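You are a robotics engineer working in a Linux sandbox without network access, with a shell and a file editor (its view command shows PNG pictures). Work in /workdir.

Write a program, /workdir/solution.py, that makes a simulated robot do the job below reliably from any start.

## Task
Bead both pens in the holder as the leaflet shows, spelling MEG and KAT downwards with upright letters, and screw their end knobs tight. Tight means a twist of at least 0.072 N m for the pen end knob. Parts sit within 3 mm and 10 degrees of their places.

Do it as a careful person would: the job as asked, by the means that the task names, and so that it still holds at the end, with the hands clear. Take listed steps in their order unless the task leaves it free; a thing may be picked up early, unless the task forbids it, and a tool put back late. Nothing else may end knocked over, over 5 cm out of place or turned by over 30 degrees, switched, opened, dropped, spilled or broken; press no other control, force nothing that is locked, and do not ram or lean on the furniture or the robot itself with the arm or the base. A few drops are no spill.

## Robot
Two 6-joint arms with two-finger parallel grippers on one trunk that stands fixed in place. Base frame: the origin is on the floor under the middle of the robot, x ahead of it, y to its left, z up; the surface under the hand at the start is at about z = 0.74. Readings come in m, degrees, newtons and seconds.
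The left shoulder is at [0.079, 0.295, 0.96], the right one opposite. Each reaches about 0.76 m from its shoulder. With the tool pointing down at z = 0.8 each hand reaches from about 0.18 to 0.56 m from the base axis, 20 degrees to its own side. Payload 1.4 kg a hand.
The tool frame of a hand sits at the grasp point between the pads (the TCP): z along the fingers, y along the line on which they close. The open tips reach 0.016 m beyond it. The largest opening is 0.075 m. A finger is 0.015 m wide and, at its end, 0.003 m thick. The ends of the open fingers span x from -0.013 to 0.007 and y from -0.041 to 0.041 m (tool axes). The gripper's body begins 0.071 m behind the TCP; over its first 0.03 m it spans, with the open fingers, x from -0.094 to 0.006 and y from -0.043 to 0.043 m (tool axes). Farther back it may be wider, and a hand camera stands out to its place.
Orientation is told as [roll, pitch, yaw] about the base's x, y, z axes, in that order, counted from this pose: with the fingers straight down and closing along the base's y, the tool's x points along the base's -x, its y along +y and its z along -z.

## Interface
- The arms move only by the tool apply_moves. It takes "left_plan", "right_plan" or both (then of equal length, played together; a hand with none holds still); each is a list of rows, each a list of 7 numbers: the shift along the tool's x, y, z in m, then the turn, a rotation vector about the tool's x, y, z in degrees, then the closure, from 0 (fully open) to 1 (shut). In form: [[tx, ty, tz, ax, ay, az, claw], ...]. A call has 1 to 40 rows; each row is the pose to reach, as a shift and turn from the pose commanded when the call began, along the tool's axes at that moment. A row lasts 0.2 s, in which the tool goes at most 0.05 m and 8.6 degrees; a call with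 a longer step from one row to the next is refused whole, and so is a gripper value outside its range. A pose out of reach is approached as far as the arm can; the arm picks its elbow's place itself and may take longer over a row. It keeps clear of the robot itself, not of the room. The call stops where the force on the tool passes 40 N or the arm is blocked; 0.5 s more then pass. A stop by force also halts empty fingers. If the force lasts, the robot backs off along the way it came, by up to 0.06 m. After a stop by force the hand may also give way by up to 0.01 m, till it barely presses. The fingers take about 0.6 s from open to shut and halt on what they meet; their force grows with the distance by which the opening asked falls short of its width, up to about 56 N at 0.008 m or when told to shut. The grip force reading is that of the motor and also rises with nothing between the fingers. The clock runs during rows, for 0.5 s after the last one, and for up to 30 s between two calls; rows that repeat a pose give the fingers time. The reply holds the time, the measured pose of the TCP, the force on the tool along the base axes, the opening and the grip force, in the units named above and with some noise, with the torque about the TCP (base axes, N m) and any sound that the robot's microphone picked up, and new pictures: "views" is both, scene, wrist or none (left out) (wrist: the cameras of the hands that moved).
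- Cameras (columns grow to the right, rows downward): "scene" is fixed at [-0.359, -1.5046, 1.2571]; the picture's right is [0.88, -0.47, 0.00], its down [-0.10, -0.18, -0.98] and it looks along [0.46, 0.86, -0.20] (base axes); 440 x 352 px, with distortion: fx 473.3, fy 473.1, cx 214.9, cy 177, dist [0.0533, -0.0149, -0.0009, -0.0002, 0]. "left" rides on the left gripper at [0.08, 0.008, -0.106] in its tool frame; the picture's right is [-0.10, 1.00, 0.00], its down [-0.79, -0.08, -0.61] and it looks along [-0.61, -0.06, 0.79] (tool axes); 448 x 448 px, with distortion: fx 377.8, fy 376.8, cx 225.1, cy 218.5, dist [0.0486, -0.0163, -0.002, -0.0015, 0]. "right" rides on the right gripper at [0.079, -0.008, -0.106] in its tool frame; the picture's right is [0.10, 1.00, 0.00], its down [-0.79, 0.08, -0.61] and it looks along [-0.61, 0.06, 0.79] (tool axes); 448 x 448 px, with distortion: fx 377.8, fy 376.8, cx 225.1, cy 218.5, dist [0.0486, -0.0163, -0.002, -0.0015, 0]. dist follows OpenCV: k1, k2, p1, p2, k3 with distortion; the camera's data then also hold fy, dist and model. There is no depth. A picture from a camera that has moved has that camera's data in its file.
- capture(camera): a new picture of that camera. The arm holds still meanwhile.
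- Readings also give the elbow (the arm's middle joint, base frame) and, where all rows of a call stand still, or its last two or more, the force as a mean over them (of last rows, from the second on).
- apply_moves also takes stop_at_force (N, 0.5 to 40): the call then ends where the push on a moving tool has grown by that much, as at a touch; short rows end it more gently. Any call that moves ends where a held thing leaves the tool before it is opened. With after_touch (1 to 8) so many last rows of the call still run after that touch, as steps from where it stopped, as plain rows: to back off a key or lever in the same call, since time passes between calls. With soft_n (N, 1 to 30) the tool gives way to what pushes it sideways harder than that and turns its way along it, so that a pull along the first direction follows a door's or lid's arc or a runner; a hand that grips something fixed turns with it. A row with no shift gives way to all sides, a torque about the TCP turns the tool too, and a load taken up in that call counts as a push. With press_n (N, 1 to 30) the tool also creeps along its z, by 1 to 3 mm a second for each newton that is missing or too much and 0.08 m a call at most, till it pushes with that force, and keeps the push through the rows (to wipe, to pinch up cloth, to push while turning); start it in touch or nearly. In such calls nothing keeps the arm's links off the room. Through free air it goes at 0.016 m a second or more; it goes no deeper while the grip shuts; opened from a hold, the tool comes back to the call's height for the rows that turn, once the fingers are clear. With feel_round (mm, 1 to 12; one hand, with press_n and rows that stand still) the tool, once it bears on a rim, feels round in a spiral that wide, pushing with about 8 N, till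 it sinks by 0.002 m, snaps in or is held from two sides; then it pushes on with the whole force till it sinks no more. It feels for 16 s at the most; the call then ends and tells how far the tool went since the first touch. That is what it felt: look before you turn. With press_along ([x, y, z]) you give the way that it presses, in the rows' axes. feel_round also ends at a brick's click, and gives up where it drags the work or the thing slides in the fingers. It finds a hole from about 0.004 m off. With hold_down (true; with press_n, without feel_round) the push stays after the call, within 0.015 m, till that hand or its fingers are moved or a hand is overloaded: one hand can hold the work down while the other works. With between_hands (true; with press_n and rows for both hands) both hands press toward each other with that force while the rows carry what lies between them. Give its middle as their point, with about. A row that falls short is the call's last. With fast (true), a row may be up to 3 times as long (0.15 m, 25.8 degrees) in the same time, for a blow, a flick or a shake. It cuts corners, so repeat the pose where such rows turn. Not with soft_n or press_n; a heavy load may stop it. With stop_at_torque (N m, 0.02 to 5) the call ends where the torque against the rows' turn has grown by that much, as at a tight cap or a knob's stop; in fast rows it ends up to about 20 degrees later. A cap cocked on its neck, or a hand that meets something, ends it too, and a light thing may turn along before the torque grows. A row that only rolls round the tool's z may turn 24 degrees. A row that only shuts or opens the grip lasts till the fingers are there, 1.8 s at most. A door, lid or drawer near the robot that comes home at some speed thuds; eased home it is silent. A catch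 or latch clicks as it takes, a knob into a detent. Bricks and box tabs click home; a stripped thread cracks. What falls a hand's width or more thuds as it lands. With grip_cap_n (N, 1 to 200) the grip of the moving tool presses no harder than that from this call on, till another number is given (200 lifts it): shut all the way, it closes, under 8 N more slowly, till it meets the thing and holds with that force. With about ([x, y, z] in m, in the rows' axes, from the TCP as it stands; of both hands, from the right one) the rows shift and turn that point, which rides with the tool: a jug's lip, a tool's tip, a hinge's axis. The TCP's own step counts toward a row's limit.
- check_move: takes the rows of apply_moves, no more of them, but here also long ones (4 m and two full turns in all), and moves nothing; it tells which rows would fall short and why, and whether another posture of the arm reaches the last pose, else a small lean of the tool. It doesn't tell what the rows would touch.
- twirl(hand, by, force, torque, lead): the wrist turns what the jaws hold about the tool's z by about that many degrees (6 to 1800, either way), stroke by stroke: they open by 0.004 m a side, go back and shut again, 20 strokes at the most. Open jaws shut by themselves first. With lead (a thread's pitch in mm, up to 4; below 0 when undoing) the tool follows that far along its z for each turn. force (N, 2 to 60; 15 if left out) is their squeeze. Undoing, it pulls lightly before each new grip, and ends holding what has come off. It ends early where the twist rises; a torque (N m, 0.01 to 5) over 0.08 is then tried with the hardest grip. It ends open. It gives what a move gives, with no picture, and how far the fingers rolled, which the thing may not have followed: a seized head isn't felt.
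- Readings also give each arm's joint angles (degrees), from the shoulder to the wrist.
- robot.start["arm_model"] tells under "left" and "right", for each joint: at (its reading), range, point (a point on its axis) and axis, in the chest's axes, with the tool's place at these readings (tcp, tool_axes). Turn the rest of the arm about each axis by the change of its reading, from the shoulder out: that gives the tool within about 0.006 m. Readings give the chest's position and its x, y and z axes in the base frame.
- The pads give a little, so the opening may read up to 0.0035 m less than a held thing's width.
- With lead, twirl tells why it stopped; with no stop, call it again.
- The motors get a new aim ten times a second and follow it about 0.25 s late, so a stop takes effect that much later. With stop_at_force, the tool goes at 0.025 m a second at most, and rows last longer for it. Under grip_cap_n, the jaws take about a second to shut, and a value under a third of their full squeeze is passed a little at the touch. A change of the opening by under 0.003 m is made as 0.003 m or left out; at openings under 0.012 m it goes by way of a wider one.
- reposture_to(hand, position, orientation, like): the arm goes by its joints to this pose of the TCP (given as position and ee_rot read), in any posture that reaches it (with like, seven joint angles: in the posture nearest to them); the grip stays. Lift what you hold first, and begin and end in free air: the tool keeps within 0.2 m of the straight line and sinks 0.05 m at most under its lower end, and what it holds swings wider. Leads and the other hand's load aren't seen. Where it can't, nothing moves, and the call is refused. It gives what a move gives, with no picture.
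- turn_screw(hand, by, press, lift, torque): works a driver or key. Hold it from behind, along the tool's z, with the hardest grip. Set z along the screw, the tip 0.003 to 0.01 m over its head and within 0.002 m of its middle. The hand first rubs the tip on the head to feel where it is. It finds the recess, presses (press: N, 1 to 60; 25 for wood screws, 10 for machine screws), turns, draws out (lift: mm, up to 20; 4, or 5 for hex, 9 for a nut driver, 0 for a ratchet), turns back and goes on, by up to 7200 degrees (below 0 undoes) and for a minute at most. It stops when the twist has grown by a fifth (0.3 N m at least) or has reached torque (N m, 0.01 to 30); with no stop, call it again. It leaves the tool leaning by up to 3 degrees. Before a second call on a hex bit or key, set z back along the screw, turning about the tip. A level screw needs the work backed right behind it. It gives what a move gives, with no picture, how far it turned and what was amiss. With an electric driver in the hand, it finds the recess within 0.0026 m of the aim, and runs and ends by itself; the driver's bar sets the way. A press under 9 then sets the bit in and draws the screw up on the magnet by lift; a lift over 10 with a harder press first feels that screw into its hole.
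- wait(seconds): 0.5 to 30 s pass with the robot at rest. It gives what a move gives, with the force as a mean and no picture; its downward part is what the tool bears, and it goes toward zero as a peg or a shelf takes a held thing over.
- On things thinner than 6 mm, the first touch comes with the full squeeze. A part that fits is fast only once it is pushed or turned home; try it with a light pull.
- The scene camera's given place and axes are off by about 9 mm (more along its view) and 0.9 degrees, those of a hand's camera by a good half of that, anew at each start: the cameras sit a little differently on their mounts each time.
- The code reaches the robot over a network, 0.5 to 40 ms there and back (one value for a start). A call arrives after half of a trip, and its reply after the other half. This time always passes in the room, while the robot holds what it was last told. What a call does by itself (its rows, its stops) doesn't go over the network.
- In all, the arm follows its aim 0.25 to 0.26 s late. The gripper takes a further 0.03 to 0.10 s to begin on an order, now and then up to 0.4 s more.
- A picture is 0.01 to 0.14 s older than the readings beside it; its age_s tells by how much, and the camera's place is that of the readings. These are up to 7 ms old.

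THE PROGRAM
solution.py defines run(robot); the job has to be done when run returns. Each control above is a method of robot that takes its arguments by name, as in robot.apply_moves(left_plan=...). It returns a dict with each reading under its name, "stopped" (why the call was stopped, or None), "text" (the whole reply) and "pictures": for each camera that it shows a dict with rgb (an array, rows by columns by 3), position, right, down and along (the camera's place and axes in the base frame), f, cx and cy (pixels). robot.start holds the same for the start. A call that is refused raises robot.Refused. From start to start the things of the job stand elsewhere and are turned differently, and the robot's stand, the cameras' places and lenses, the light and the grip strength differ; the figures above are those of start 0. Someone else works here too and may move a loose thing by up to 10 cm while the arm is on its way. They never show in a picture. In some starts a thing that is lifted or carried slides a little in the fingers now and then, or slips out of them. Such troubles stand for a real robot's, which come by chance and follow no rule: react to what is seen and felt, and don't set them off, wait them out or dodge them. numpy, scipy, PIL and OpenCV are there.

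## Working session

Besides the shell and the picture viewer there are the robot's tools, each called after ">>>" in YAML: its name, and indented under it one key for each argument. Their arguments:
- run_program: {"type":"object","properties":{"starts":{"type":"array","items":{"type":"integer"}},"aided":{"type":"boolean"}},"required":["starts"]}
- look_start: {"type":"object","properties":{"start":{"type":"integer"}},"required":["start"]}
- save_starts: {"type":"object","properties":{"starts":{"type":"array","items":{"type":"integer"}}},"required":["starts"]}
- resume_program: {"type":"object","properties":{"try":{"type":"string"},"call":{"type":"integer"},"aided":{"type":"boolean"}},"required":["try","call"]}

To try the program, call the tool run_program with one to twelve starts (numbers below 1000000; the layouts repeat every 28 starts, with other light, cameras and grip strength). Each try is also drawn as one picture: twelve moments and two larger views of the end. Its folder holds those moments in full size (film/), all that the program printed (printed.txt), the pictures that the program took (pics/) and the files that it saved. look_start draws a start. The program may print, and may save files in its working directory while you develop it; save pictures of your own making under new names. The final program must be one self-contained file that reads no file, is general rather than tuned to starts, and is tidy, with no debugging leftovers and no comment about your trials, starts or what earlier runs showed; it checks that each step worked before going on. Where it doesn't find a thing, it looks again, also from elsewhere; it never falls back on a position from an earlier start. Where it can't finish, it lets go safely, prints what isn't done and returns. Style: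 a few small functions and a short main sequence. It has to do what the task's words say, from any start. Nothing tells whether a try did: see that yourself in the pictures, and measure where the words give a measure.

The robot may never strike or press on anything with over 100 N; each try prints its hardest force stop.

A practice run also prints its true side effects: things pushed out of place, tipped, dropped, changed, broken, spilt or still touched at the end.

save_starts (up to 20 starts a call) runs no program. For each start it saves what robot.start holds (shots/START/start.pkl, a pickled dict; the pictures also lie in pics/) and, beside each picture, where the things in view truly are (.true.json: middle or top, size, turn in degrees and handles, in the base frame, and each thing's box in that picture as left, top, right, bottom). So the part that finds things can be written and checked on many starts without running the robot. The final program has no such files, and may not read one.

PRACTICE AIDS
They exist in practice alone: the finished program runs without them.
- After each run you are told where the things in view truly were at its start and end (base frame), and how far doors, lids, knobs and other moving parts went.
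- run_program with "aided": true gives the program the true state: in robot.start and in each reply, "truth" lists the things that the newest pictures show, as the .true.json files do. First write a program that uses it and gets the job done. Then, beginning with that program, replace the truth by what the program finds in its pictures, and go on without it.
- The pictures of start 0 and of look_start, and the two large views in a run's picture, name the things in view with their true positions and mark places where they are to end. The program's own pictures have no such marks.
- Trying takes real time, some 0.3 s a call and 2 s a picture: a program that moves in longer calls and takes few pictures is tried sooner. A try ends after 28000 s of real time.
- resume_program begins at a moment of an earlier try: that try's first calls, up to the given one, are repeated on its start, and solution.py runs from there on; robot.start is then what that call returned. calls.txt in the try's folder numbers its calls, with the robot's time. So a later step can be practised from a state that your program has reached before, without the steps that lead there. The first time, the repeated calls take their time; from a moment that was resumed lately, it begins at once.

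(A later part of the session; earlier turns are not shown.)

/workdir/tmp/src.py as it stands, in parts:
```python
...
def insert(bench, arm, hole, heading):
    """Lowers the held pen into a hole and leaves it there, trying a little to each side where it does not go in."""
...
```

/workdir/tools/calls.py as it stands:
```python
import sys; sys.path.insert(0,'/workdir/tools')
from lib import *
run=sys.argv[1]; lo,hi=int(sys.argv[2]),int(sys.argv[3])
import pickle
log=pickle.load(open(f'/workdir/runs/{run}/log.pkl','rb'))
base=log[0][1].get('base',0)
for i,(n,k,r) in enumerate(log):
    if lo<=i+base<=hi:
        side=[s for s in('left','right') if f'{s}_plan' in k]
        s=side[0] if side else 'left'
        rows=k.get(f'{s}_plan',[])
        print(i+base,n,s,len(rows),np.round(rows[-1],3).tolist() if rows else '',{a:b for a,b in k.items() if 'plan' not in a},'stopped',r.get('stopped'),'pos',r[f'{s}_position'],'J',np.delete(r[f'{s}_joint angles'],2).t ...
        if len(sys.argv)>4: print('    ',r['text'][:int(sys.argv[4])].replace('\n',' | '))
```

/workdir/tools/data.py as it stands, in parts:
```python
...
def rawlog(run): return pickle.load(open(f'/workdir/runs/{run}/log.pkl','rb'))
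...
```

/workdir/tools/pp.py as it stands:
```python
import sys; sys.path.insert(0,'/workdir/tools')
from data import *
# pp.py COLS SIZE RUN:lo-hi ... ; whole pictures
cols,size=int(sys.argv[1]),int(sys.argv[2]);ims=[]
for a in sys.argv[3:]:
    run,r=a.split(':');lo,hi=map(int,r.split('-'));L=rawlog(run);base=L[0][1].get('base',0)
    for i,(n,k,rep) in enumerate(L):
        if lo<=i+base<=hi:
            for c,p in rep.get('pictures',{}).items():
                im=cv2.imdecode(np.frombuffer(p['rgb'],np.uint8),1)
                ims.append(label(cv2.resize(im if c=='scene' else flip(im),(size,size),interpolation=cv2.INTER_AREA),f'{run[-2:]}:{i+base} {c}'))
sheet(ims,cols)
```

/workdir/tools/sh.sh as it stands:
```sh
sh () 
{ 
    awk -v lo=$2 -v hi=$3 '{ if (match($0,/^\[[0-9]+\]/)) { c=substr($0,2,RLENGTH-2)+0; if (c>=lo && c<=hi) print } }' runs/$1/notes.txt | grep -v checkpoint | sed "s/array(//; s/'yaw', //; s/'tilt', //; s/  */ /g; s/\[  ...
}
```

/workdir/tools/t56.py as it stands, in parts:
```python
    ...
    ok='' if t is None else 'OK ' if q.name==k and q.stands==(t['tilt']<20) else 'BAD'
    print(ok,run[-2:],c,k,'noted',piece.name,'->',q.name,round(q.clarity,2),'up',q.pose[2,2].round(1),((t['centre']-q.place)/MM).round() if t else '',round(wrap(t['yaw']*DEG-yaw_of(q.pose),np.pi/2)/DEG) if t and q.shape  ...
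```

>>> run_program:
  starts: [94,67,93,88,82,81,79,84]
  aided: true

```text
start 94: the program ran to its end; ended at 2448 s after 1364 calls; force stops 0; side effects: none; picture: runs/027_start94/film.png
truly, at the start (base frame, m): pink pen middle [0.472, 0.21, 0.823], turned -80.0 degrees; white round bead middle [0.483, 0.037, 0.747], turned 99.0 degrees; green letter bead middle [0.378, -0.115, 0.747], turned -81.0 degrees; yellow letter bead middle [0.452, -0.224, 0.747], turned 176.0 degrees; red letter bead middle [0.651, 0.117, 0.747], turned 61.0 degrees; white round bead middle [0.715, -0.117, 0.747], turned -143.0 degrees; teal pen middle [0.404, 0.201, 0.823], turned -80.0 degrees; black round bead middle [0.581, 0.282, 0.747], turned 6.0 degrees; blue letter bead middle [0.394, -0.037, 0.747], turned 173.0 degrees; purple letter bead middle [0.375, 0.11, 0.747], turned 121.0 degrees; orange letter bead middle [0.778, -0.179, 0.747], turned 65.0 degrees; black round bead middle [0.386, 0.001, 0.747], turned -12.0 degrees; pen end knob middle [0.645, -0.004, 0.748], turned 44.0 degrees; pen end knob middle [0.581, -0.137, 0.756], turned 170.0 degrees; pen rack middle [0.438, 0.204, 0.76], turned -80.0 degrees; brown leather cuff middle [0.58, -0.362, 0.759], turned 0.0 degrees
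truly, at the end (base frame, m): pink pen middle [0.555, 0.14, 0.823], turned -87.0 degrees; white round bead middle [0.555, 0.14, 0.831], turned 127.0 degrees; green letter bead middle [0.555, 0.14, 0.845], turned -2.0 degrees; yellow letter bead middle [0.554, 0.14, 0.859], turned -93.0 degrees; red letter bead middle [0.554, 0.14, 0.873], turned 90.0 degrees; white round bead middle [0.554, 0.14, 0.887], turned -139.0 degrees; teal pen middle [0.555, 0.06, 0.823], turned 144.0 degrees; black round bead middle [0.555, 0.06, 0.831], turned -100.0 degrees; blue letter bead middle [0.555, 0.06, 0.845], turned 95.0 degrees; purple letter bead middle [0.555, 0.06, 0.859], turned 3.0 degrees; orange letter bead middle [0.555, 0.06, 0.873], turned 3.0 degrees; black round bead middle [0.555, 0.06, 0.887], turned 179.0 degrees; pen end knob middle [0.555, 0.06, 0.901], turned -78.0 degrees; pen end knob middle [0.554, 0.14, 0.901], turned 169.0 degrees; pen rack middle [0.438, 0.204, 0.76], turned -80.0 degrees
Trying again, as the right arm was held up on its way.
Stopping, as the letters on the teal pen do not stand square. Not done: the letters on the teal pen square.
real 4577 s; 332 MB; pictures 345

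start 67: the program ran to its end; ended at 1614 s after 891 calls; force stops 0; side effects: none; picture: runs/027_start67/film.png
truly, at the start (base frame, m): pink pen middle [0.567, 0.341, 0.823], turned -97.0 degrees; white round bead middle [0.404, 0.156, 0.747], turned 26.0 degrees; green letter bead middle [0.412, -0.068, 0.747], turned -99.0 degrees; yellow letter bead middle [0.499, -0.164, 0.747], turned 107.0 degrees; red letter bead middle [0.468, 0.086, 0.747], turned 4.0 degrees; white round bead middle [0.758, -0.045, 0.747], turned 16.0 degrees; teal pen middle [0.499, 0.352, 0.823], turned -97.0 degrees; black round bead middle [0.676, 0.027, 0.747], turned -32.0 degrees; blue letter bead middle [0.443, -0.03, 0.747], turned 58.0 degrees; purple letter bead middle [0.665, 0.24, 0.747], turned 87.0 degrees; orange letter bead middle [0.614, -0.161, 0.747], turned -63.0 degrees; black round bead middle [0.63, -0.004, 0.755], turned 99.0 degrees; pen end knob middle [0.492, 0.045, 0.748], turned 13.0 degrees; pen end knob middle [0.503, -0.112, 0.756], turned 90.0 degrees; pen rack middle [0.532, 0.345, 0.76], turned -97.0 degrees; brown leather cuff middle [0.58, -0.312, 0.759], turned 0.0 degrees
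truly, at the end (base frame, m): pink pen middle [0.556, 0.19, 0.823], turned -90.0 degrees; white round bead middle [0.557, 0.191, 0.831], turned 47.0 degrees; green letter bead middle [0.557, 0.19, 0.845], turned -90.0 degrees; yellow letter bead middle [0.557, 0.19, 0.859], turned -180.0 degrees; red letter bead middle [0.557, 0.19, 0.873], turned 0.0 degrees; white round bead middle [0.758, -0.045, 0.747], turned 16.0 degrees; teal pen middle [0.554, 0.11, 0.823], turned -90.0 degrees; black round bead middle [0.676, 0.027, 0.747], turned -32.0 degrees; blue letter bead middle [0.554, 0.11, 0.845], turned 90.0 degrees; purple letter bead middle [0.553, 0.11, 0.859], turned 89.0 degrees; orange letter bead middle [0.552, 0.11, 0.873], turned -1.0 degrees; black round bead middle [0.554, 0.11, 0.831], turned 113.0 degrees; pen end knob middle [0.492, 0.045, 0.748], turned 13.0 degrees; pen end knob middle [0.504, -0.111, 0.756], turned 90.0 degrees; pen rack middle [0.532, 0.345, 0.76], turned -97.0 degrees
Trying again, as no white piece was found within reach.
Trying again, as no white piece was found within reach.
Trying again, as no white piece was found within reach.
Trying again, as no white piece was found within reach.
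Stopping, as a step failed again and again. Not done: the white bead onto the pink pen; the black bead onto the teal pen.
real 2503 s; 337 MB; pictures 343

start 93: the program ran to its end; ended at 418 s after 216 calls; force stops 0; side effects: none; picture: runs/027_start93/film.png
truly, at the start (base frame, m): pink pen middle [0.269, 0.578, 0.823], turned -24.0 degrees; white round bead middle [0.372, 0.18, 0.747], turned 119.0 degrees; green letter bead middle [0.498, 0.071, 0.747], turned 116.0 degrees; yellow letter bead middle [0.605, 0.173, 0.747], turned -159.0 degrees; red letter bead middle [0.599, 0.288, 0.747], turned 150.0 degrees; white round bead middle [0.64, 0.267, 0.747], turned -142.0 degrees; teal pen middle [0.239, 0.516, 0.823], turned -24.0 degrees; black round bead middle [0.508, 0.251, 0.755], turned 37.0 degrees; blue letter bead middle [0.324, 0.199, 0.747], turned 9.0 degrees; purple letter bead middle [0.551, 0.397, 0.747], turned -135.0 degrees; orange letter bead middle [0.448, 0.126, 0.747], turned -27.0 degrees; black round bead middle [0.446, 0.346, 0.747], turned -62.0 degrees; pen end knob middle [0.425, 0.216, 0.756], turned 135.0 degrees; pen end knob middle [0.482, 0.139, 0.756], turned -104.0 degrees; pen rack middle [0.255, 0.546, 0.76], turned -24.0 degrees; teal round bead middle [0.479, 0.216, 0.755], turned 135.0 degrees
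truly, at the end (base frame, m): pink pen middle [0.328, 0.385, 0.823], turned -45.0 degrees; white round bead middle [0.328, 0.385, 0.831], turned -171.0 degrees; green letter bead middle [0.498, 0.071, 0.747], turned 116.0 degrees; yellow letter bead middle [0.605, 0.173, 0.747], turned -159.0 degrees; red letter bead middle [0.599, 0.288, 0.747], turned 150.0 degrees; white round bead middle [0.64, 0.267, 0.747], turned -142.0 degrees; teal pen middle [0.385, 0.329, 0.823], turned 15.0 degrees; black round bead middle [0.508, 0.251, 0.755], turned 37.0 degrees; blue letter bead middle [0.324, 0.199, 0.747], turned 9.0 degrees; purple letter bead middle [0.551, 0.397, 0.747], turned -135.0 degrees; orange letter bead middle [0.448, 0.126, 0.747], turned -27.0 degrees; black round bead middle [0.446, 0.346, 0.747], turned -62.0 degrees; pen end knob middle [0.425, 0.216, 0.756], turned 135.0 degrees; pen end knob middle [0.482, 0.139, 0.756], turned -104.0 degrees; pen rack middle [0.255, 0.547, 0.76], turned -24.0 degrees; teal round bead middle [0.479, 0.216, 0.755], turned 135.0 degrees
Stopping, as row 13 steps farther than a row can; nothing moved. Not done: the black bead onto the teal pen; the green bead onto the pink pen.
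real 798 s; 388 MB; pictures 94

start 88: the program ran to its end; ended at 500 s after 249 calls; force stops 0; side effects: none; picture: runs/027_start88/film.png
truly, at the start (base frame, m): pink pen middle [0.487, 0.189, 0.823], turned -118.0 degrees; white round bead middle [0.563, 0.163, 0.747], turned -47.0 degrees; green letter bead middle [0.584, -0.262, 0.747], turned -109.0 degrees; yellow letter bead middle [0.465, -0.25, 0.755], turned -6.0 degrees; red letter bead middle [0.689, -0.008, 0.747], turned 20.0 degrees; white round bead middle [0.317, -0.274, 0.747], turned 109.0 degrees; teal pen middle [0.427, 0.224, 0.823], turned -118.0 degrees; black round bead middle [0.627, 0.009, 0.747], turned -83.0 degrees; blue letter bead middle [0.368, -0.231, 0.747], turned -16.0 degrees; purple letter bead middle [0.563, 0.026, 0.747], turned -143.0 degrees; orange letter bead middle [0.443, -0.329, 0.747], turned -20.0 degrees; black round bead middle [0.491, 0.123, 0.747], turned -176.0 degrees; pen end knob middle [0.429, -0.134, 0.756], turned 94.0 degrees; pen end knob middle [0.437, -0.248, 0.756], turned 94.0 degrees; pen rack middle [0.456, 0.206, 0.76], turned -118.0 degrees; brown leather cuff middle [0.53, -0.462, 0.759], turned 0.0 degrees
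truly, at the end (base frame, m): pink pen middle [0.504, 0.04, 0.823], turned -90.0 degrees; white round bead middle [0.504, 0.04, 0.831], turned -23.0 degrees; green letter bead middle [0.584, -0.262, 0.747], turned -109.0 degrees; yellow letter bead middle [0.465, -0.25, 0.755], turned -6.0 degrees; red letter bead middle [0.689, -0.008, 0.747], turned 20.0 degrees; white round bead middle [0.317, -0.274, 0.747], turned 109.0 degrees; teal pen middle [0.505, -0.04, 0.823], turned -90.0 degrees; black round bead middle [0.627, 0.009, 0.747], turned -83.0 degrees; blue letter bead middle [0.368, -0.231, 0.747], turned -16.0 degrees; purple letter bead middle [0.563, 0.026, 0.747], turned -143.0 degrees; orange letter bead middle [0.443, -0.329, 0.747], turned -20.0 degrees; black round bead middle [0.491, 0.123, 0.747], turned -176.0 degrees; pen end knob middle [0.429, -0.134, 0.756], turned 94.0 degrees; pen end knob middle [0.437, -0.248, 0.756], turned 94.0 degrees; pen rack middle [0.458, 0.208, 0.76], turned -120.0 degrees; teal round bead middle [0.47, -0.169, 0.755], turned 94.0 degrees
Trying again, as the black piece is no longer where it was.
Trying again, as the black piece is no longer where it was.
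Trying again, as the black piece is no longer where it was.
Trying again, as the black piece is no longer where it was.
Stopping, as a step failed again and again. Not done: the black bead onto the teal pen; the green bead onto the pink pen.
real 938 s; 322 MB; pictures 100

start 82: the program ran to its end; ended at 1927 s after 1080 calls; force stops 0; side effects: none; picture: runs/027_start82/film.png
truly, at the start (base frame, m): pink pen middle [0.475, 0.236, 0.823], turned -76.0 degrees; white round bead middle [0.395, 0.097, 0.747], turned 168.0 degrees; green letter bead middle [0.574, -0.228, 0.747], turned 120.0 degrees; yellow letter bead middle [0.625, -0.211, 0.747], turned 150.0 degrees; red letter bead middle [0.588, 0.105, 0.747], turned -96.0 degrees; white round bead middle [0.4, -0.089, 0.747], turned -29.0 degrees; teal pen middle [0.408, 0.222, 0.823], turned -76.0 degrees; black round bead middle [0.594, 0.217, 0.747], turned 76.0 degrees; blue letter bead middle [0.459, -0.218, 0.747], turned 147.0 degrees; purple letter bead middle [0.566, 0.169, 0.747], turned 124.0 degrees; orange letter bead middle [0.504, -0.187, 0.747], turned 167.0 degrees; black round bead middle [0.607, 0.063, 0.747], turned -86.0 degrees; pen end knob middle [0.473, -0.043, 0.756], turned 94.0 degrees; pen end knob middle [0.48, -0.157, 0.756], turned 94.0 degrees; pen rack middle [0.442, 0.228, 0.76], turned -76.0 degrees; brown leather cuff middle [0.53, -0.362, 0.759], turned 0.0 degrees
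truly, at the end (base frame, m): pink pen middle [0.506, 0.14, 0.823], turned -87.0 degrees; white round bead middle [0.506, 0.14, 0.831], turned -159.0 degrees; green letter bead middle [0.506, 0.14, 0.845], turned -93.0 degrees; yellow letter bead middle [0.506, 0.141, 0.859], turned -4.0 degrees; red letter bead middle [0.507, 0.141, 0.873], turned -95.0 degrees; white round bead middle [0.507, 0.141, 0.887], turned 13.0 degrees; teal pen middle [0.505, 0.06, 0.823], turned -146.0 degrees; black round bead middle [0.504, 0.06, 0.887], turned 105.0 degrees; blue letter bead middle [0.504, 0.06, 0.845], turned 86.0 degrees; purple letter bead middle [0.504, 0.06, 0.859], turned 175.0 degrees; orange letter bead middle [0.504, 0.06, 0.873], turned -96.0 degrees; black round bead middle [0.505, 0.06, 0.831], turned -19.0 degrees; pen end knob middle [0.507, 0.14, 0.901], turned 87.0 degrees; pen end knob middle [0.505, 0.06, 0.901], turned 9.0 degrees; pen rack middle [0.441, 0.228, 0.76], turned -76.0 degrees; beige leather cuff middle [0.53, -0.32, 0.759], turned 0.0 degrees
real 3692 s; 348 MB; pictures 258

start 81: the program ran to its end; ended at 490 s after 275 calls; force stops 0; side effects: none; picture: runs/027_start81/film.png
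truly, at the start (base frame, m): pink pen middle [0.588, 0.379, 0.823], turned -60.0 degrees; white round bead middle [0.621, 0.064, 0.747], turned 88.0 degrees; green letter bead middle [0.713, -0.106, 0.747], turned -113.0 degrees; yellow letter bead middle [0.355, -0.035, 0.747], turned 36.0 degrees; red letter bead middle [0.463, 0.187, 0.747], turned 123.0 degrees; white round bead middle [0.485, -0.069, 0.756], turned 37.0 degrees; teal pen middle [0.527, 0.347, 0.823], turned -60.0 degrees; black round bead middle [0.409, 0.101, 0.747], turned 93.0 degrees; blue letter bead middle [0.387, -0.139, 0.747], turned -98.0 degrees; purple letter bead middle [0.485, 0.268, 0.747], turned -128.0 degrees; orange letter bead middle [0.653, -0.025, 0.747], turned -111.0 degrees; black round bead middle [0.472, 0.137, 0.747], turned -103.0 degrees; pen end knob middle [0.49, 0.013, 0.756], turned 87.0 degrees; pen end knob middle [0.484, -0.101, 0.756], turned 87.0 degrees; brown leather cuff middle [0.58, -0.312, 0.759], turned 0.0 degrees; beige leather cuff middle [0.58, -0.27, 0.759], turned 0.0 degrees
truly, at the end (base frame, m): pink pen middle [0.553, 0.19, 0.823], turned -90.0 degrees; white round bead middle [0.33, -0.106, 0.747], turned 66.0 degrees; green letter bead middle [0.713, -0.106, 0.747], turned -113.0 degrees; yellow letter bead middle [0.355, -0.035, 0.747], turned 36.0 degrees; red letter bead middle [0.463, 0.187, 0.747], turned 123.0 degrees; white round bead middle [0.325, 0.158, 0.748], turned 8.0 degrees; teal pen middle [0.554, 0.109, 0.823], turned -90.0 degrees; black round bead middle [0.409, 0.101, 0.747], turned 93.0 degrees; blue letter bead middle [0.387, -0.139, 0.747], turned -98.0 degrees; purple letter bead middle [0.485, 0.268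, 0.747], turned -128.0 degrees; black round bead middle [0.438, 0.107, 0.747], turned 137.0 degrees; pen end knob middle [0.461, 0.142, 0.747], turned 149.0 degrees; pen end knob middle [0.479, 0.168, 0.747], turned 64.0 degrees
Trying again, as the white piece is no longer where it was.
Trying again, as the white piece is no longer where it was.
Trying again, as the white piece is no longer where it was.
Trying again, as the white piece does not go onto the pink pen.
Stopping, as a step failed again and again. Not done: the white bead onto the pink pen; the black bead onto the teal pen.
real 942 s; 322 MB; pictures 105

start 79: the program ran to its end; ended at 2371 s after 1317 calls; force stops 0; side effects: none; picture: runs/027_start79/film.png
truly, at the start (base frame, m): pink pen middle [0.534, 0.185, 0.823], turned -85.0 degrees; white round bead middle [0.453, 0.102, 0.747], turned 71.0 degrees; green letter bead middle [0.353, -0.309, 0.747], turned -114.0 degrees; yellow letter bead middle [0.627, -0.196, 0.747], turned 103.0 degrees; red letter bead middle [0.579, -0.034, 0.747], turned 42.0 degrees; white round bead middle [0.349, -0.19, 0.747], turned -78.0 degrees; teal pen middle [0.464, 0.182, 0.823], turned -85.0 degrees; black round bead middle [0.674, 0.038, 0.747], turned 6.0 degrees; blue letter bead middle [0.476, -0.328, 0.747], turned 7.0 degrees; purple letter bead middle [0.373, -0.11, 0.747], turned -80.0 degrees; orange letter bead middle [0.692, -0.227, 0.747], turned -92.0 degrees; black round bead middle [0.329, -0.138, 0.747], turned -138.0 degrees; pen end knob middle [0.354, 0.019, 0.748], turned -19.0 degrees; pen end knob middle [0.453, -0.262, 0.756], turned 90.0 degrees; pen rack middle [0.499, 0.182, 0.76], turned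 -85.0 degrees; teal round bead middle [0.491, -0.186, 0.755], turned 90.0 degrees
truly, at the end (base frame, m): pink pen middle [0.505, 0.041, 0.823], turned -90.0 degrees; white round bead middle [0.505, 0.042, 0.831], turned 139.0 degrees; green letter bead middle [0.505, 0.042, 0.845], turned -89.0 degrees; yellow letter bead middle [0.505, 0.042, 0.859], turned -89.0 degrees; red letter bead middle [0.505, 0.043, 0.873], turned -90.0 degrees; white round bead middle [0.506, 0.042, 0.887], turned -22.0 degrees; teal pen middle [0.504, -0.04, 0.823], turned -150.0 degrees; black round bead middle [0.674, 0.038, 0.747], turned 6.0 degrees; blue letter bead middle [0.503, -0.041, 0.845], turned 90.0 degrees; purple letter bead middle [0.503, -0.041, 0.859], turned -90.0 degrees; orange letter bead middle [0.502, -0.041, 0.873], turned -89.0 degrees; black round bead middle [0.503, -0.041, 0.831], turned 10.0 degrees; pen end knob middle [0.354, 0.019, 0.748], turned -19.0 degrees; pen end knob middle [0.453, -0.262, 0.756], turned 90.0 degrees; teal round bead middle [0.491, -0.186, 0.755], turned 90.0 degrees
Trying again, as the black piece does not go onto the teal pen.
Trying again, as no black piece was found within reach.
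Trying again, as no black piece was found within reach.
Trying again, as no black piece was found within reach.
Trying again, as no black piece was found within reach.
Stopping, as a step failed again and again. Not done: the black bead onto the teal pen; a knob tight onto the pink pen.
real 3692 s; 335 MB; pictures 524

start 84: the program ran to its end; ended at 1226 s after 604 calls; force stops 0; side effects: none; picture: runs/027_start84/film.png
truly, at the start (base frame, m): pink pen middle [0.516, 0.257, 0.823], turned -96.0 degrees; white round bead middle [0.706, 0.102, 0.747], turned 161.0 degrees; green letter bead middle [0.696, -0.199, 0.747], turned -121.0 degrees; yellow letter bead middle [0.45, -0.105, 0.747], turned 19.0 degrees; red letter bead middle [0.378, 0.082, 0.747], turned -138.0 degrees; white round bead middle [0.385, -0.187, 0.747], turned 59.0 degrees; teal pen middle [0.448, 0.268, 0.823], turned -96.0 degrees; black round bead middle [0.447, 0.077, 0.747], turned 81.0 degrees; blue letter bead middle [0.7, -0.094, 0.747], turned 81.0 degrees; purple letter bead middle [0.387, -0.061, 0.747], turned -94.0 degrees; orange letter bead middle [0.407, -0.224, 0.747], turned 67.0 degrees; black round bead middle [0.497, 0.141, 0.747], turned -140.0 degrees; pen end knob middle [0.503, -0.048, 0.756], turned 90.0 degrees; pen end knob middle [0.503, -0.162, 0.756], turned 90.0 degrees; pen rack middle [0.481, 0.261, 0.76], turned -96.0 degrees; teal round bead middle [0.541, -0.086, 0.755], turned 90.0 degrees
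truly, at the end (base frame, m): pink pen middle [0.554, 0.139, 0.823], turned -90.0 degrees; white round bead middle [0.554, 0.138, 0.831], turned -120.0 degrees; green letter bead middle [0.554, 0.138, 0.845], turned 0.0 degrees; yellow letter bead middle [0.45, -0.105, 0.747], turned 19.0 degrees; red letter bead middle [0.378, 0.082, 0.747], turned -138.0 degrees; white round bead middle [0.385, -0.187, 0.747], turned 59.0 degrees; teal pen middle [0.555, 0.06, 0.823], turned -90.0 degrees; black round bead middle [0.447, 0.077, 0.747], turned 81.0 degrees; purple letter bead middle [0.387, -0.061, 0.747], turned -94.0 degrees; orange letter bead middle [0.407, -0.224, 0.747], turned 67.0 degrees; black round bead middle [0.554, 0.06, 0.831], turned -146.0 degrees; pen end knob middle [0.503, -0.048, 0.756], turned 90.0 degrees; pen end knob middle [0.503, -0.162, 0.756], turned 90.0 degrees; pen rack middle [0.482, 0.264, 0.76], turned -99.0 degrees
Trying again, as the blue piece is not in the fingers.
Trying again, as no blue piece was found within reach.
Trying again, as no blue piece was found within reach.
Trying again, as no blue piece was found within reach.
Stopping, as a step failed again and again. Not done: the blue bead onto the teal pen; the yellow bead onto the pink pen.
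real 1894 s; 332 MB; pictures 245
```

```bash
cd /workdir; for r in 82 94; do grep "twist \|eased\|centred\|cubes\|turn cube\|RESULT\|draw\|over\|pressed\|TROUBLE\|MISSED" runs/027_start$r/notes.txt | grep -v "grasp" | sed "s/'//g; s/\.0,/,/g; s/\.0)/)/g; s/np.float64//g" | cut -c1-175; echo; done
```

```text
[662] twist 0 0.03 [(pi, 0.746, -90), (wh, 0.824, -157), (gr, 0.838, -90), (ye, 0.852, 0), (re, 0.866, -90), (wh, 0.879, 23), (pe, 0.898, 133)]
[664]   eased [(pi, 0.746, -90), (wh, 0.824, -157), (gr, 0.838, -90), (ye, 0.852, 0), (re, 0.866, -90), (wh, 0.879, 23), (pe, 0.898, 133)]
[810] twist 200 0.151 [(pi, 0.746, -102), (wh, 0.824, -174), (gr, 0.838, -108), (ye, 0.852, -19), (re, 0.866, -110), (wh, 0.88, -1), (pe, 0.894, 75)]
[812]   eased [(pi, 0.747, -92), (wh, 0.825, -164), (gr, 0.839, -98), (ye, 0.853, -9), (re, 0.867, -100), (wh, 0.881, 9), (pe, 0.895, 84)]
[826] twist 200 0.14 [(pi, 0.746, -100), (wh, 0.824, -172), (gr, 0.838, -107), (ye, 0.852, -18), (re, 0.866, -109), (wh, 0.88, 0), (pe, 0.894, 74)]
[828]   eased [(pi, 0.746, -90), (wh, 0.824, -162), (gr, 0.838, -97), (ye, 0.852, -8), (re, 0.866, -99), (wh, 0.88, 10), (pe, 0.894, 83)]
[830]   centred [(pi, 0.746, -82), (wh, 0.824, -154), (gr, 0.838, -88), (ye, 0.852, 1), (re, 0.866, -90), (wh, 0.88, 18), (pe, 0.894, 92)]
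[886] twist 0 0.012 [(te, 0.746, -151), (bl, 0.824, -20), (bl, 0.838, 88), (pu, 0.852, 180), (or, 0.866, -91), (bl, 0.88, 115), (pe, 0.898, 71)]
[888]   eased [(te, 0.746, -151), (bl, 0.824, -20), (bl, 0.838, 88), (pu, 0.852, 180), (or, 0.866, -91), (bl, 0.88, 115), (pe, 0.898, 71)]
[1038] twist 200 0.154 [(te, 0.746, -162), (bl, 0.824, -34), (bl, 0.838, 71), (pu, 0.852, 161), (or, 0.866, -110), (bl, 0.88, 91), (pe, 0.894, 2)]
[1040]   eased [(te, 0.746, -152), (bl, 0.824, -25), (bl, 0.838, 81), (pu, 0.852, 170), (or, 0.866, -101), (bl, 0.88, 101), (pe, 0.894, 12)]
[1054] twist 200 0.154 [(te, 0.746, -165), (bl, 0.824, -38), (bl, 0.838, 67), (pu, 0.852, 156), (or, 0.866, -115), (bl, 0.88, 85), (pe, 0.894, -10)]
[1056]   eased [(te, 0.746, -155), (bl, 0.824, -28), (bl, 0.838, 77), (pu, 0.852, 166), (or, 0.866, -105), (bl, 0.88, 96), (pe, 0.894, 0)]
[1058]   centred [(te, 0.746, -146), (bl, 0.824, -19), (bl, 0.838, 86), (pu, 0.852, 175), (or, 0.866, -96), (bl, 0.88, 105), (pe, 0.894, 9)]
[1067] cubes [-3, -4, -5] [(pink, 0.746, -87, 1), (white, 0.824, -159, 1), (green, 0.838, -93, 1), (yellow, 0.852, -4, 1), (red, 0.866, -95, 1), (white, 0.88, 13, 1), (pen, 0.
[1074] cubes [-2, -1, -3] [(teal, 0.746, -146, 0), (black, 0.824, -19, 0), (blue, 0.838, 86, 0), (purple, 0.852, 175, 0), (orange, 0.866, -96, 0), (black, 0.88, 105, 0), (pen,
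[1077] RESULT teal [(teal, 0.746, -146, 0), (black, 0.824, -19, 0), (blue, 0.838, 86, 0), (purple, 0.852, 175, 0), (orange, 0.866, -96, 0), (black, 0.88, 105, 0), (pen, 0.894,
[1079] RESULT pink [(pink, 0.746, -87, 1), (white, 0.824, -159, 1), (green, 0.838, -93, 1), (yellow, 0.852, -4, 1), (red, 0.866, -95, 1), (white, 0.88, 13, 1), (pen, 0.894, 87

[452] draw orange 0.7 h/t/r [20. 63. 60.] [-56. -32.   0.]
[457]   over [-3.   1.6 -0.4] [(or, 0.74, 64)]
[458]   pressed [ 4.3  0.4 -0.3] [-8.2, -1.3, 5.6]
[461]   drawn [-42.7 -28.3  -7.4] [6.7, 1.9, 6.4] [(or, 0.74, 61)]
[463] TROUBLE the right arm was held up on its way
[718] twist 0 0.022 [(pi, 0.746, -90), (wh, 0.824, 127), (gr, 0.838, 0), (ye, 0.852, -89), (re, 0.866, 95), (wh, 0.879, -82), (pe, 0.898, -147)]
[720]   eased [(pi, 0.746, -90), (wh, 0.824, 127), (gr, 0.838, 0), (ye, 0.852, -89), (re, 0.866, 95), (wh, 0.879, -82), (pe, 0.898, -147)]
[867] twist 200 0.125 [(pi, 0.746, -99), (wh, 0.824, 114), (gr, 0.838, -15), (ye, 0.852, -105), (re, 0.866, 79), (wh, 0.88, -150), (pe, 0.894, 168)]
[869]   eased [(pi, 0.746, -89), (wh, 0.824, 124), (gr, 0.838, -5), (ye, 0.852, -96), (re, 0.866, 89), (wh, 0.88, -140), (pe, 0.894, 178)]
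[883] twist 200 0.155 [(pi, 0.746, -100), (wh, 0.824, 113), (gr, 0.838, -16), (ye, 0.852, -107), (re, 0.866, 77), (wh, 0.88, -153), (pe, 0.894, 156)]
[885]   eased [(pi, 0.746, -91), (wh, 0.824, 122), (gr, 0.838, -7), (ye, 0.852, -98), (re, 0.866, 86), (wh, 0.88, -144), (pe, 0.893, 165)]
[887]   centred [(pi, 0.746, -82), (wh, 0.824, 131), (gr, 0.838, 2), (ye, 0.852, -89), (re, 0.866, 95), (wh, 0.88, -135), (pe, 0.894, 174)]
[1037] twist 0 0.023 [(te, 0.746, -151), (bl, 0.824, 17), (bl, 0.838, -92), (pu, 0.852, 180), (or, 0.866, 180), (bl, 0.88, 28), (pe, 0.898, 41)]
[1039]   eased [(te, 0.746, -151), (bl, 0.824, 17), (bl, 0.838, -92), (pu, 0.852, 180), (or, 0.866, 180), (bl, 0.88, 28), (pe, 0.898, 41)]
[1189] twist 200 0.16 [(te, 0.746, -160), (bl, 0.824, 3), (bl, 0.838, -111), (pu, 0.852, 158), (or, 0.866, 158), (bl, 0.88, -26), (pe, 0.894, -15)]
[1191]   eased [(te, 0.747, -151), (bl, 0.825, 12), (bl, 0.839, -102), (pu, 0.853, 168), (or, 0.867, 167), (bl, 0.881, -17), (pe, 0.894, -6)]
[1206] twist 200 0.17 [(te, 0.746, -163), (bl, 0.824, 0), (bl, 0.838, -114), (pu, 0.852, 154), (or, 0.866, 153), (bl, 0.88, -31), (pe, 0.894, -27)]
[1208]   eased [(te, 0.746, -154), (bl, 0.824, 9), (bl, 0.838, -105), (pu, 0.852, 163), (or, 0.866, 162), (bl, 0.879, -22), (pe, 0.893, -18)]
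[1210]   centred [(te, 0.746, -145), (bl, 0.824, 18), (bl, 0.838, -96), (pu, 0.852, 173), (or, 0.866, 172), (bl, 0.88, -12), (pe, 0.894, -9)]
[1221] cubes [-7, -8, -4] [(pink, 0.746, -91, 0), (white, 0.824, 122, 0), (green, 0.838, -7, 0), (yellow, 0.852, -98, 0), (red, 0.866, 86, 0), (white, 0.88, -144, 0), (pen, 0.
[1224]   turn cube 0.0138
[1235] cubes [-3, -3, -1] [(pink, 0.746, -87, 0), (white, 0.824, 127, 0), (green, 0.838, -2, 1), (yellow, 0.852, -93, 1), (red, 0.866, 90, 1), (white, 0.88, -139, 1), (pen, 0.
[1242] cubes [-2, -14, -7] [(teal, 0.746, -146, 0), (black, 0.824, 17, 0), (blue, 0.838, -97, 0), (purple, 0.852, 172, 0), (orange, 0.866, 171, 0), (black, 0.88, -13, 0), (pen
[1245]   turn cube 0.0138
[1256] cubes [-12, -11, -2] [(teal, 0.746, -147, 0), (black, 0.824, 20, 0), (blue, 0.838, -93, 0), (purple, 0.852, 176, 0), (orange, 0.866, 175, 0), (black, 0.88, -9, 0), (pen
[1260]   turn cube 0.0138
[1271] cubes [-8, -9, -1] [(teal, 0.746, -145, 0), (black, 0.824, 22, 0), (blue, 0.838, -91, 0), (purple, 0.852, 178, 0), (orange, 0.866, 177, 0), (black, 0.88, -7, 0), (pen, 
[1275]   turn cube 0.0138
[1286] cubes [-2, 43, 3] [(teal, 0.746, -146, 0), (black, 0.824, 21, 0), (blue, 0.838, -92, 0), (purple, 0.852, 177, 0), (orange, 0.866, 176, 0), (black, 0.88, -8, 0), (pen, 0
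[1292]   turn cube 0.0191
[1306] cubes [42, -26, 41] [(teal, 0.746, -152, 0), (black, 0.824, -5, 0), (blue, 0.838, -135, 0), (purple, 0.852, 134, 0), (orange, 0.866, 133, 0), (black, 0.88, -51, 0), (pe
[1312]   turn cube 0.0145
[1323] cubes [-13, -13, -11] [(teal, 0.746, 156, 0), (black, 0.824, -60, 0), (blue, 0.838, 169, 0), (purple, 0.852, 78, 0), (orange, 0.866, 77, 0), (black, 0.88, -107, 0), (pe
[1326]   turn cube 0.0138
[1337] cubes [-8, 41, -2] [(teal, 0.746, 155, 0), (black, 0.824, -56, 0), (blue, 0.838, 177, 0), (purple, 0.852, 87, 0), (orange, 0.866, 86, 0), (black, 0.88, -98, 0), (pen, 0
[1343]   turn cube 0.0191
[1355] cubes [-43, -28, 44] [(teal, 0.746, 150, 2), (black, 0.824, -82, 2), (blue, 0.838, 137, 2), (purple, 0.852, 46, 2), (orange, 0.865, 45, 2), (black, 0.879, -139, 2), (pe
[1359]   turn cube 0.0145
  File "solution.py", line 1725, in square_cubes
```

```bash
cd /workdir && cat > tools/t78.py <<'E'
import sys; sys.path.insert(0,'/workdir/tools')
from data import *
# knob angle relative to its pen over time
for run in sys.argv[1:]:
    L=rawlog(run);seq={}
    for i,(n,k,r) in enumerate(L):
        T=r.get('truth',[])
        for p in [t for t in T if t['name'].endswith(' pen')]:
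            for t in T:
                if 'knob' in t['name'] and np.hypot(*(np.array(t['centre'])-p['centre'])[:2])<.004 and t['foot_top_z'][0]<.8995 and t['centre'][2]>.89:
                    v=(round((t['yaw']-p['yaw'])%360),round(t['foot_top_z'][0]*1e3))
                    s=seq.setdefault(p['name'],[])
                    if not s or s[-1][1:]!=v: s.append((i,*v))
    for n,s in seq.items(): print(run[-2:],n,s[:4],'...',[x[1] for x in s[4:]][-26:])
E
python3 tools/t78.py 026_start57 026_start59 026_start61 026_start66 027_start82 027_start94
```

```text
57 pink pen [(307, 135, 898), (311, 134, 898), (322, 134, 899), (323, 49, 898)] ... [137, 134, 135, 134, 133, 134, 133, 134, 135, 134, 133, 134, 133, 134, 135, 134, 135, 134, 135, 137, 138, 141, 158, 162, 164, 165]
59 pink pen [(393, 0, 898), (410, 279, 898), (411, 278, 898), (416, 193, 898)] ... [0, 1, 2, 4, 6, 7, 8, 9, 8, 4, 3, 2, 1, 1, 0, 1, 0, 1, 0, 0, 1, 0, 1, 0, 1, 0]
61 pink pen [(336, 231, 898), (337, 230, 898), (353, 231, 898), (354, 146, 898)] ... [231, 230, 231, 230, 231, 230, 231, 230, 231, 230, 231, 230, 231, 230, 231, 232, 233, 235, 237, 240, 241, 242, 243, 256, 257, 258]
66 pink pen [(374, 190, 898), (391, 106, 898), (395, 107, 898), (396, 22, 898)] ... [189, 190, 189, 190, 190, 191, 190, 189, 190, 190, 190, 190, 191, 190, 191, 193, 195, 197, 198, 200, 201, 202, 203, 202, 202, 208]
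82 pink pen [(636, 223, 898), (638, 222, 898), (640, 223, 898), (668, 222, 898)] ... [352, 262, 175, 174, 95, 94, 7, 8, 279, 212, 211, 192, 191, 180, 179, 178, 177, 176, 176, 176, 175, 174, 175, 174, 173, 174]
82 teal pen [(858, 222, 898), (893, 138, 898), (898, 50, 898), (899, 51, 898)] ... [353, 264, 263, 176, 176, 88, 87, 1, 0, 1, 272, 271, 272, 199, 173, 174, 167, 166, 165, 164, 165, 164, 158, 157, 156, 155]
94 pink pen [(692, 302, 898), (696, 303, 898), (725, 216, 898), (731, 133, 898)] ... [198, 111, 24, 23, 24, 295, 296, 210, 210, 124, 39, 40, 324, 282, 282, 269, 268, 267, 259, 258, 257, 256, 256, 256, 257, 256]
94 teal pen [(1011, 192, 898), (1044, 105, 898), (1050, 17, 898), (1051, 16, 897)] ... [138, 137, 138, 137, 138, 138, 135, 134, 135, 134, 135, 134, 135, 133, 132, 133, 132, 133, 137, 138, 137, 137, 138, 137, 137, 138]
```

```bash
cd /workdir && cat > tools/t78.py <<'E'
import sys; sys.path.insert(0,'/workdir/tools')
from data import *
# knob angle relative to its pen over time, unwrapped
for run in sys.argv[1:]:
    L=rawlog(run);seq={}
    for i,(n,k,r) in enumerate(L):
        T=r.get('truth',[])
        for p in [t for t in T if t['name'].endswith(' pen')]:
            for t in T:
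                if 'knob' in t['name'] and np.hypot(*(np.array(t['centre'])-p['centre'])[:2])<.004 and t['foot_top_z'][0]<.8995 and t['centre'][2]>.89:
                    seq.setdefault(p['name'],[]).append((i,t['yaw']-p['yaw'],t['foot_top_z'][0],k.get('grip_cap_n'),r['left_moment'][2]))
    for n,s in seq.items():
        a=-np.degrees(np.unwrap(np.radians([x[1] for x in s])));a-=a[0]
        g=[(round(v),x[3]) for v,x in zip(a,s) if x[3]]
        print(run[-2:],n,len(g),[f'{v}' + ('H' if c>100 else '') for v,c in g][-11:],'end',round(a[-1]),'max',round(a.max()))
E
python3 tools/t78.py 026_start57 026_start59 026_start61 026_start66 027_start82 027_start94
```

```text
57 pink pen 29 ['1452', '1535', '1619H', '1703H', '1789H', '1875H', '1961H', '2046H', '2128H', '2160H', '2130H'] end 2130 max 2162
59 pink pen 31 ['1630H', '1717H', '1802H', '1886H', '1968H', '2052H', '2136H', '2159H', '2159H', '2152H', '2160H'] end 2160 max 2160
61 pink pen 32 ['1721H', '1808H', '1894H', '1980H', '2067H', '2112H', '2160H', '2149H', '2160H', '2160H', '2133H'] end 2133 max 2161
66 pink pen 31 ['1630H', '1715H', '1797H', '1883H', '1966H', '2054H', '2136H', '2159H', '2160H', '2160H', '2142H'] end 2142 max 2161
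82 pink pen 61 ['2209', '2209', '2209', '2209', '2209', '2209', '2209', '2209', '2209H', '2209H', '2209H'] end 2209 max 2210
82 teal pen 30 ['1581', '1669', '1759', '1846', '1935', '2021', '2110', '2183', '2208H', '2218H', '2227H'] end 2227 max 2227
94 pink pen 80 ['2206H', '2206', '2206H', '2206', '2206H', '2206', '2206H', '2206', '2206H', '2206', '2206H'] end 2206 max 2206
94 teal pen 49 ['2215H', '2214', '2217H', '2217', '2219H', '2219', '2214H', '2215', '2215H', '2215', '2214H'] end 2214 max 2220
```

```bash
cd /workdir && source tools/sh.sh; tail -22 runs/027_start93/notes.txt | cut -c1-170 | grep -v "~~\|\^\^"; echo; sh 027_start88 140 250 | grep -v "grasp\|views" | tail -22
```

```text
    pick(bench, arm, piece, tool)
  File "solution.py", line 1272, in pick
    travel(bench, arm, pose(approach_to(piece, tool)) @ tool, but=None if piece.shape is PEN else piece)
  File "solution.py", line 1109, in travel
    stopped = arm.follow(motors)
  File "solution.py", line 237, in follow
    stopped = self.play(inverse(self.told) @ tools[part], **options)
  File "solution.py", line 221, in play
    self.reading = self.robot.apply_moves(**{f"{self.name}_plan": rows.tolist()}, **options)
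  File "solution.py", line 1781, in call
    r = getattr(s._r, name)(*a, **k)
Refused: row 13 steps farther than a row can; nothing moved

[214] travel left [0.21 0.31 1.07] gap 2

[187] way [1.6 0.2 12.9] misfit 0 true ([2., 1., 15.]), -23.0, 6, 2)
[189] lower [0.9 -0.4 2.5] [0.1, -0.1, 1.1] False
[195] sits white [0.5 -0.3 -0.7] 0.49 piece 0.52 bare -0.1 true ([3., -5., 1.]), -23.0, 3, 1, 1)
[195] STEP the black bead onto the teal pen
[204] examine black -> black [0.4875 0.1256 0.7449] [-1.1 -1.4 0.6] up 1.0 0.48 true ([3., -3., 2.]), -176.0, 0, 0, 0)
[206] pick black [0. 0. 0.] 0.0 0.48
[206] TROUBLE the black piece is no longer where it was
[211] sits black [0.3 0.1 -0.9] 0.57 piece -0.0 bare 0.32 true ([125., 44., -82.]), -83.0, 0, 0, 0)
[218] examine black -> black [0.4875 0.1258 0.745 ] [-0. 0.2 0.1] up 1.0 0.49 true ([4., -3., 2.]), -176.0, 0, 0, 0)
[220] pick black [0. 0. 0.] 0.0 0.49
[220] TROUBLE the black piece is no longer where it was
[225] sits black [0.9 0.5 -1.3] 0.53 piece 0.01 bare 0.3 true ([125., 44., -82.]), -83.0, 1, 0, 1)
[232] examine black -> black [0.4877 0.1264 0.7452] [0.2 0.6 0.2] up 1.0 0.5 true ([3., -3., 2.]), -176.0, 0, 0, 0)
[234] pick black [0. 0. 0.] 0.0 0.5
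[234] TROUBLE the black piece is no longer where it was
[234] travel left [0.21 0.31 1.07] gap 7
[239] sits black [1.1 -0.6 -0.9] 0.53 piece -0.01 bare 0.3 true ([124., 45., -82.]), -83.0, 0, 0, 0)
[246] examine black -> black [0.4869 0.126 0.7456] [-0.7 -0.3 0.4] up 1.0 0.54 true ([4., -3., 1.]), -176.0, 0, 0, 0)
[248] pick black [0. 0. 0.] 0.0 0.54
[248] TROUBLE the black piece is no longer where it was
[248] GIVING UP Traceback (most recent call last):
[248] travel left [0.21 0.31 1.07] gap 7
```

```bash
cd /workdir && source tools/sh.sh; sh 027_start81 64 280 | grep -v "grasp left\|views\|rod \|fingers\|\] block\|finger s\|calib\|\] left\|\] right" | cut -c1-150 | tail -62
```

```text
[137] travel left [0.634 0.058 0.772] gap 6
[139] pick white [0. 0. 0.] 0.0 0.54
[139] TROUBLE the white piece is no longer where it was
[139] travel left [0.21 0.31 1.07] gap 4
[144] sits white [1.7 -1.1 -1.5] 0.58 piece 0.08 bare 0.48 true ([50., -121., -81.]), 88.0, -1, 0, 1)
[145] grasp right white 11.0 h/t/r/twist/lean [21. 45. -30. 0. 41.]
[151] examine white -> white [0.6358 0.0582 0.7457] [-2.7 -0.8 0.3] up 1.0 0.52 true ([-15., 6., 1.]), 88.0, 1, 0, 0)
[151] travel left [0.632 0.058 0.772] gap 5
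[153] pick white [0.5 0.3 0.4] 0.03 0.52
[153] TROUBLE the white piece is no longer where it was
[153] travel left [0.21 0.31 1.07] gap 3
[158] sits white [1.5 -1.2 -1.4] 0.6 piece 0.14 bare 0.5 true ([50., -121., -81.]), 88.0, 0, 0, 1)
[159] grasp right white 10.4 h/t/r/twist/lean [41. 45. -15. 0. 44.]
[159] travel right [0.571 0.045 0.846] gap 6
[165] examine white -> white [0.6319 0.0578 0.7471] [-4. -0.4 1.4] up 1.0 0.61 true ([-11., 6., -0.]), 88.0, -1, 0, 0)
[165] grasp right white 11.4 h/t/r/twist/lean [59. 45. 15. 0. 44.]
[165] travel right [0.629 0.053 0.772] gap 2
[167] pick white [0.7 0. 0.7] 0.6 0.61
[172] hold white [3.2 -0. 11.2] moved [0.4 -0. 0.2 0. 1.6 0. ] 0.38 0.0147 true ([-13., 7., -1.]), 89.0, -2, 0, 2)
[172] set down white [0.3381 -0.1123 0.747 ] 0.4 h/t/r/slant [0. 45. 15. 2.]
[185] grasp right white 6.1 h/t/r/twist/lean [39. 15. 0. 0. 15.]
[191] examine white -> white [0.5003 -0.0752 0.755 ] [1.5 -1.7 -0.4] up 1.0 0.58 true ([-15., 6., 1.]), 37.0, -8, 0, 0)
[193] pick white [1.9 0.4 -0.4] 0.6 0.58
[197] hold white [3. -0.1 9.4] moved [0.3 -0.1 -0.7 0. 1.6 -0. ] 0.5 0.0142 true ([-17., 5., -0.]), 34.0, -9, 1, 2)
[200] hold white [4.9 -0.1 11.2] moved [1.9 0. 1.7 -0. 4.7 0. ] 0.53 0.0153 true ([-12., 3., -1.]), 87.0, 69, 48, 4)
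[201] way [-1.6 0.9 -9.7] misfit 0 true ([-1., 0., -3.]), 87.0, 48, 1)
[206] hold white [4.8 -0.1 11.5] moved [-0.1 -0. 0.3 -0. 3. 0. ] 0.45 0.0153 true ([-12., 4., -0.]), 84.0, 70, 51, 3)
[207] way [0.3 -1.4 -5.1] misfit 0 true ([0., -2., 2.]), 84.0, 51, 1)
[217] hold white [4.6 -0. 11.7] moved [-0.2 0.1 0.2 0. 2. -0. ] 0.45 0.0153 true ([-12., 4., 1.]), 82.0, 70, 53, 2)
[218] way [-0.4 -0.7 -5.8] misfit 0 true ([0., -1., 1.]), 82.0, 53, 1)
[220] hold white [4.4 -0. 11.7] moved [-0.2 -0. 0. -0. 0.8 -0. ] 0.4 0.0153 true ([-12., 4., 1.]), 81.0, 70, 54, 1)
[221] way [1.4 0.3 -4.5] misfit 0 true ([1., 0., 3.]), 81.0, 54, 1)
[224] hold white [4.4 0. 11.8] moved [-0. 0. 0.1 -0. 0.9 0. ] 0.45 0.0153 true ([-13., 4., 1.]), 80.0, 70, 55, 1)
[225] way [0.5 0.2 -4.9] misfit 0 true ([0., 0., 3.]), 80.0, 55, 1)
[226] lower [4.6 -0.2 6.7] [5.9, -0.9, 1.1] False
[227] hold white [4.3 0. 11.7] moved [-0.1 0. -0.1 -0. 0.3 -0. ] 0.44 0.0153 true ([-13., 4., 1.]), 79.0, 69, 57, 1)
[228] way [-6.4 -0.9 8.4] misfit 0 true ([-7., -1., 15.]), 79.0, 57, 2)
[228] MISSED
[232] hold white [4.4 0. 11.8] moved [0.1 -0. 0.1 -0. 0.5 -0. ] 0.45 0.0153 true ([-13., 3., 1.]), 80.0, 70, 56, 1)
[233] way [-3.2 0.6 -13.8] misfit 0 true ([-3., 1., -6.]), 80.0, 56, 2)
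[243] hold white [4.4 0.1 11.8] moved [-0. 0. -0. -0. -0.1 -0. ] 0.47 0.0153 true ([-14., 3., 1.]), 79.0, 70, 56, 0)
[244] way [0.2 1. -6.4] misfit 0 true ([1., 1., 2.]), 79.0, 56, 2)
[246] hold white [4.4 0.1 11.8] moved [0. 0. 0. -0. -0.4 -0. ] 0.45 0.0153 true ([-14., 2., 1.]), 79.0, 70, 56, 0)
[247] way [-0.1 0.8 -4.1] misfit 0 true ([1., 1., 4.]), 79.0, 56, 2)
[248] lower [9.1 -2.5 13.6] [-2.5, 0.7, 8.5] False
[249] hold white [4.3 -0. 11.7] moved [-0.1 -0.1 -0.1 0. 0.3 0. ] 0.44 0.0153 true ([-14., 2., 2.]), 78.0, 69, 58, 2)
[250] way [-6.6 2.6 6.8] misfit 0 true ([-6., 2., 12.]), 78.0, 58, 2)
[250] MISSED
[254] hold white [4.4 -0. 11.8] moved [0.1 -0. 0.1 -0. 0.5 -0. ] 0.48 0.0153 true ([-13., 4., -0.]), 80.0, 69, 56, 1)
[255] way [-3.1 0.3 -13.1] misfit 0 true ([-3., 0., -6.]), 80.0, 56, 2)
[258] hold white [4.3 0. 11.9] moved [-0. 0.1 0. 0. -0.2 0. ] 0.48 0.0153 true ([-13., 4., 1.]), 80.0, 70, 57, 0)
[259] way [-0.8 -0.7 -4.2] misfit 0 true ([0., -1., 3.]), 80.0, 57, 2)
[262] hold white [4.4 0.1 11.8] moved [0.1 0. -0.1 0. -0.2 0. ] 0.48 0.0153 true ([-13., 4., 0.]), 79.0, 69, 57, 0)
[263] way [-0.3 0.1 -4.9] misfit 0 true ([0., 0., 2.]), 79.0, 57, 2)
[264] lower [7.8 -2.1 13. ] [-1.2, 0.0, 7.4] False
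[265] hold white [4.2 0. 11.6] moved [-0.1 -0.1 -0.2 -0. -0.1 -0. ] 0.44 0.0153 true ([-13., 5., 3.]), 77.0, 70, 59, 3)
[266] way [-0.7 -0.1 -2.1] misfit 0 true ([-4., 1., 6.]), 77.0, 59, 3)
[266] MISSED
[267] TROUBLE the white piece does not go onto the pink pen
[267] GIVING UP Traceback (most recent call last):
[267] set down white [0.3397 0.1477 0.747 ] 0.2 h/t/r/slant [0. 45. 0. 4.]
[267] travel left [0.335 0.15 0.783] gap -5
```

```bash
cd /workdir && python3 tools/pp.py 5 300 027_start88:205-206 027_start81:139-139 027_start81:153-153 027_start81:167-167 027_start81:193-193 027_start81:197-201 027_start81:206-206 027_start81:227-227; grep "grasp" runs/027_start88/notes.txt | sed -n '10,12p' | cut -c1-120;  python3 tools/calls.py 027_start81 193 201 | cut -c1-220
```

```text
[198]   grasp left black 4.4 h/t/r/twist/lean [-94.  35.   0.   0.  35.]
[198]   grasp right black 6.0 h/t/r/twist/lean [56. 30.  0.  0. 30.]
[204]   grasp left black 2.7 h/t/r/twist/lean [-90.  35.   0.   0.  35.]
193 apply_moves left 1 [0.0, 0.0, 0.0, 0.0, 0.0, 0.0, 0.627] {'views': 'wrist'} stopped None pos [0.4891, -0.0571, 0.7751] J [35.4, 64.7, 53.9, 39.8, 66.6, -35.8] F [-1.5, 1.1, 0.8] w 0.0279
194 apply_moves left 3 [0.01, 0.002, 0.014, 0.319, -0.233, 0.195, 0.627] {} stopped None pos [0.4891, -0.0561, 0.7581] J [35.2, 66.1, 55.2, 37.1, 66.2, -36.1] F [-0.5, -0.9, 1.3] w 0.0279
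195 apply_moves left 1 [0.0, 0.0, 0.0, 0.0, 0.0, 0.0, 1.0] {} stopped None pos [0.4889, -0.0568, 0.7576] J [35.3, 66.1, 55.2, 37.0, 66.1, -36.1] F [-0.5, 0.2, 0.9] w 0.0148
196 apply_moves left 3 [-0.011, -0.001, -0.017, -0.028, -0.036, 0.018, 1.0] {} stopped None pos [0.487, -0.055, 0.7737] J [35.2, 64.4, 54.8, 39.7, 66.0, -36.2] F [1.5, -1.3, -3.5] w 0.0146
197 apply_moves left 1 [0.0, 0.0, 0.0, 0.0, 0.0, 0.0, 1.0] {'views': 'wrist'} stopped None pos [0.4873, -0.0548, 0.7736] J [35.2, 64.4, 54.8, 39.7, 66.1, -36.4] F [0.3, -0.7, -0.6] w 0.0142
198 apply_moves left 22 [0.115, 0.105, -0.25, -44.003, -3.004, -64.364, 1.0] {} stopped None pos [0.5531, 0.1939, 0.919] J [13.4, 34.4, 76.2, 38.9, 96.8, 11.7] F [5.0, -0.8, 2.2] w 0.0153
199 apply_moves right 16 [-0.202, 0.369, 0.171, -36.078, -25.608, -42.151, 0.9] {} stopped None pos [0.4624, 0.0637, 1.01] J [38.1, 23.7, 83.6, 19.3, 75.3, -6.0] F [-4.0, -3.3, -1.2] w 0.0073
200 apply_moves left 1 [0.0, 0.0, 0.0, 0.0, 0.0, 0.0, 1.0] {'views': 'wrist'} stopped None pos [0.553, 0.194, 0.9189] J [13.4, 34.4, 76.2, 38.9, 96.8, 11.7] F [2.9, -1.5, -0.7] w 0.0153
201 apply_moves right 1 [0.0, 0.0, 0.0, 0.0, 0.0, 0.0, 0.9] {'views': 'wrist'} stopped None pos [0.4623, 0.0638, 1.0101] J [38.1, 23.7, 83.6, 19.3, 75.3, -6.0] F [-2.2, -2.5, -0.6] w 0.0073
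```

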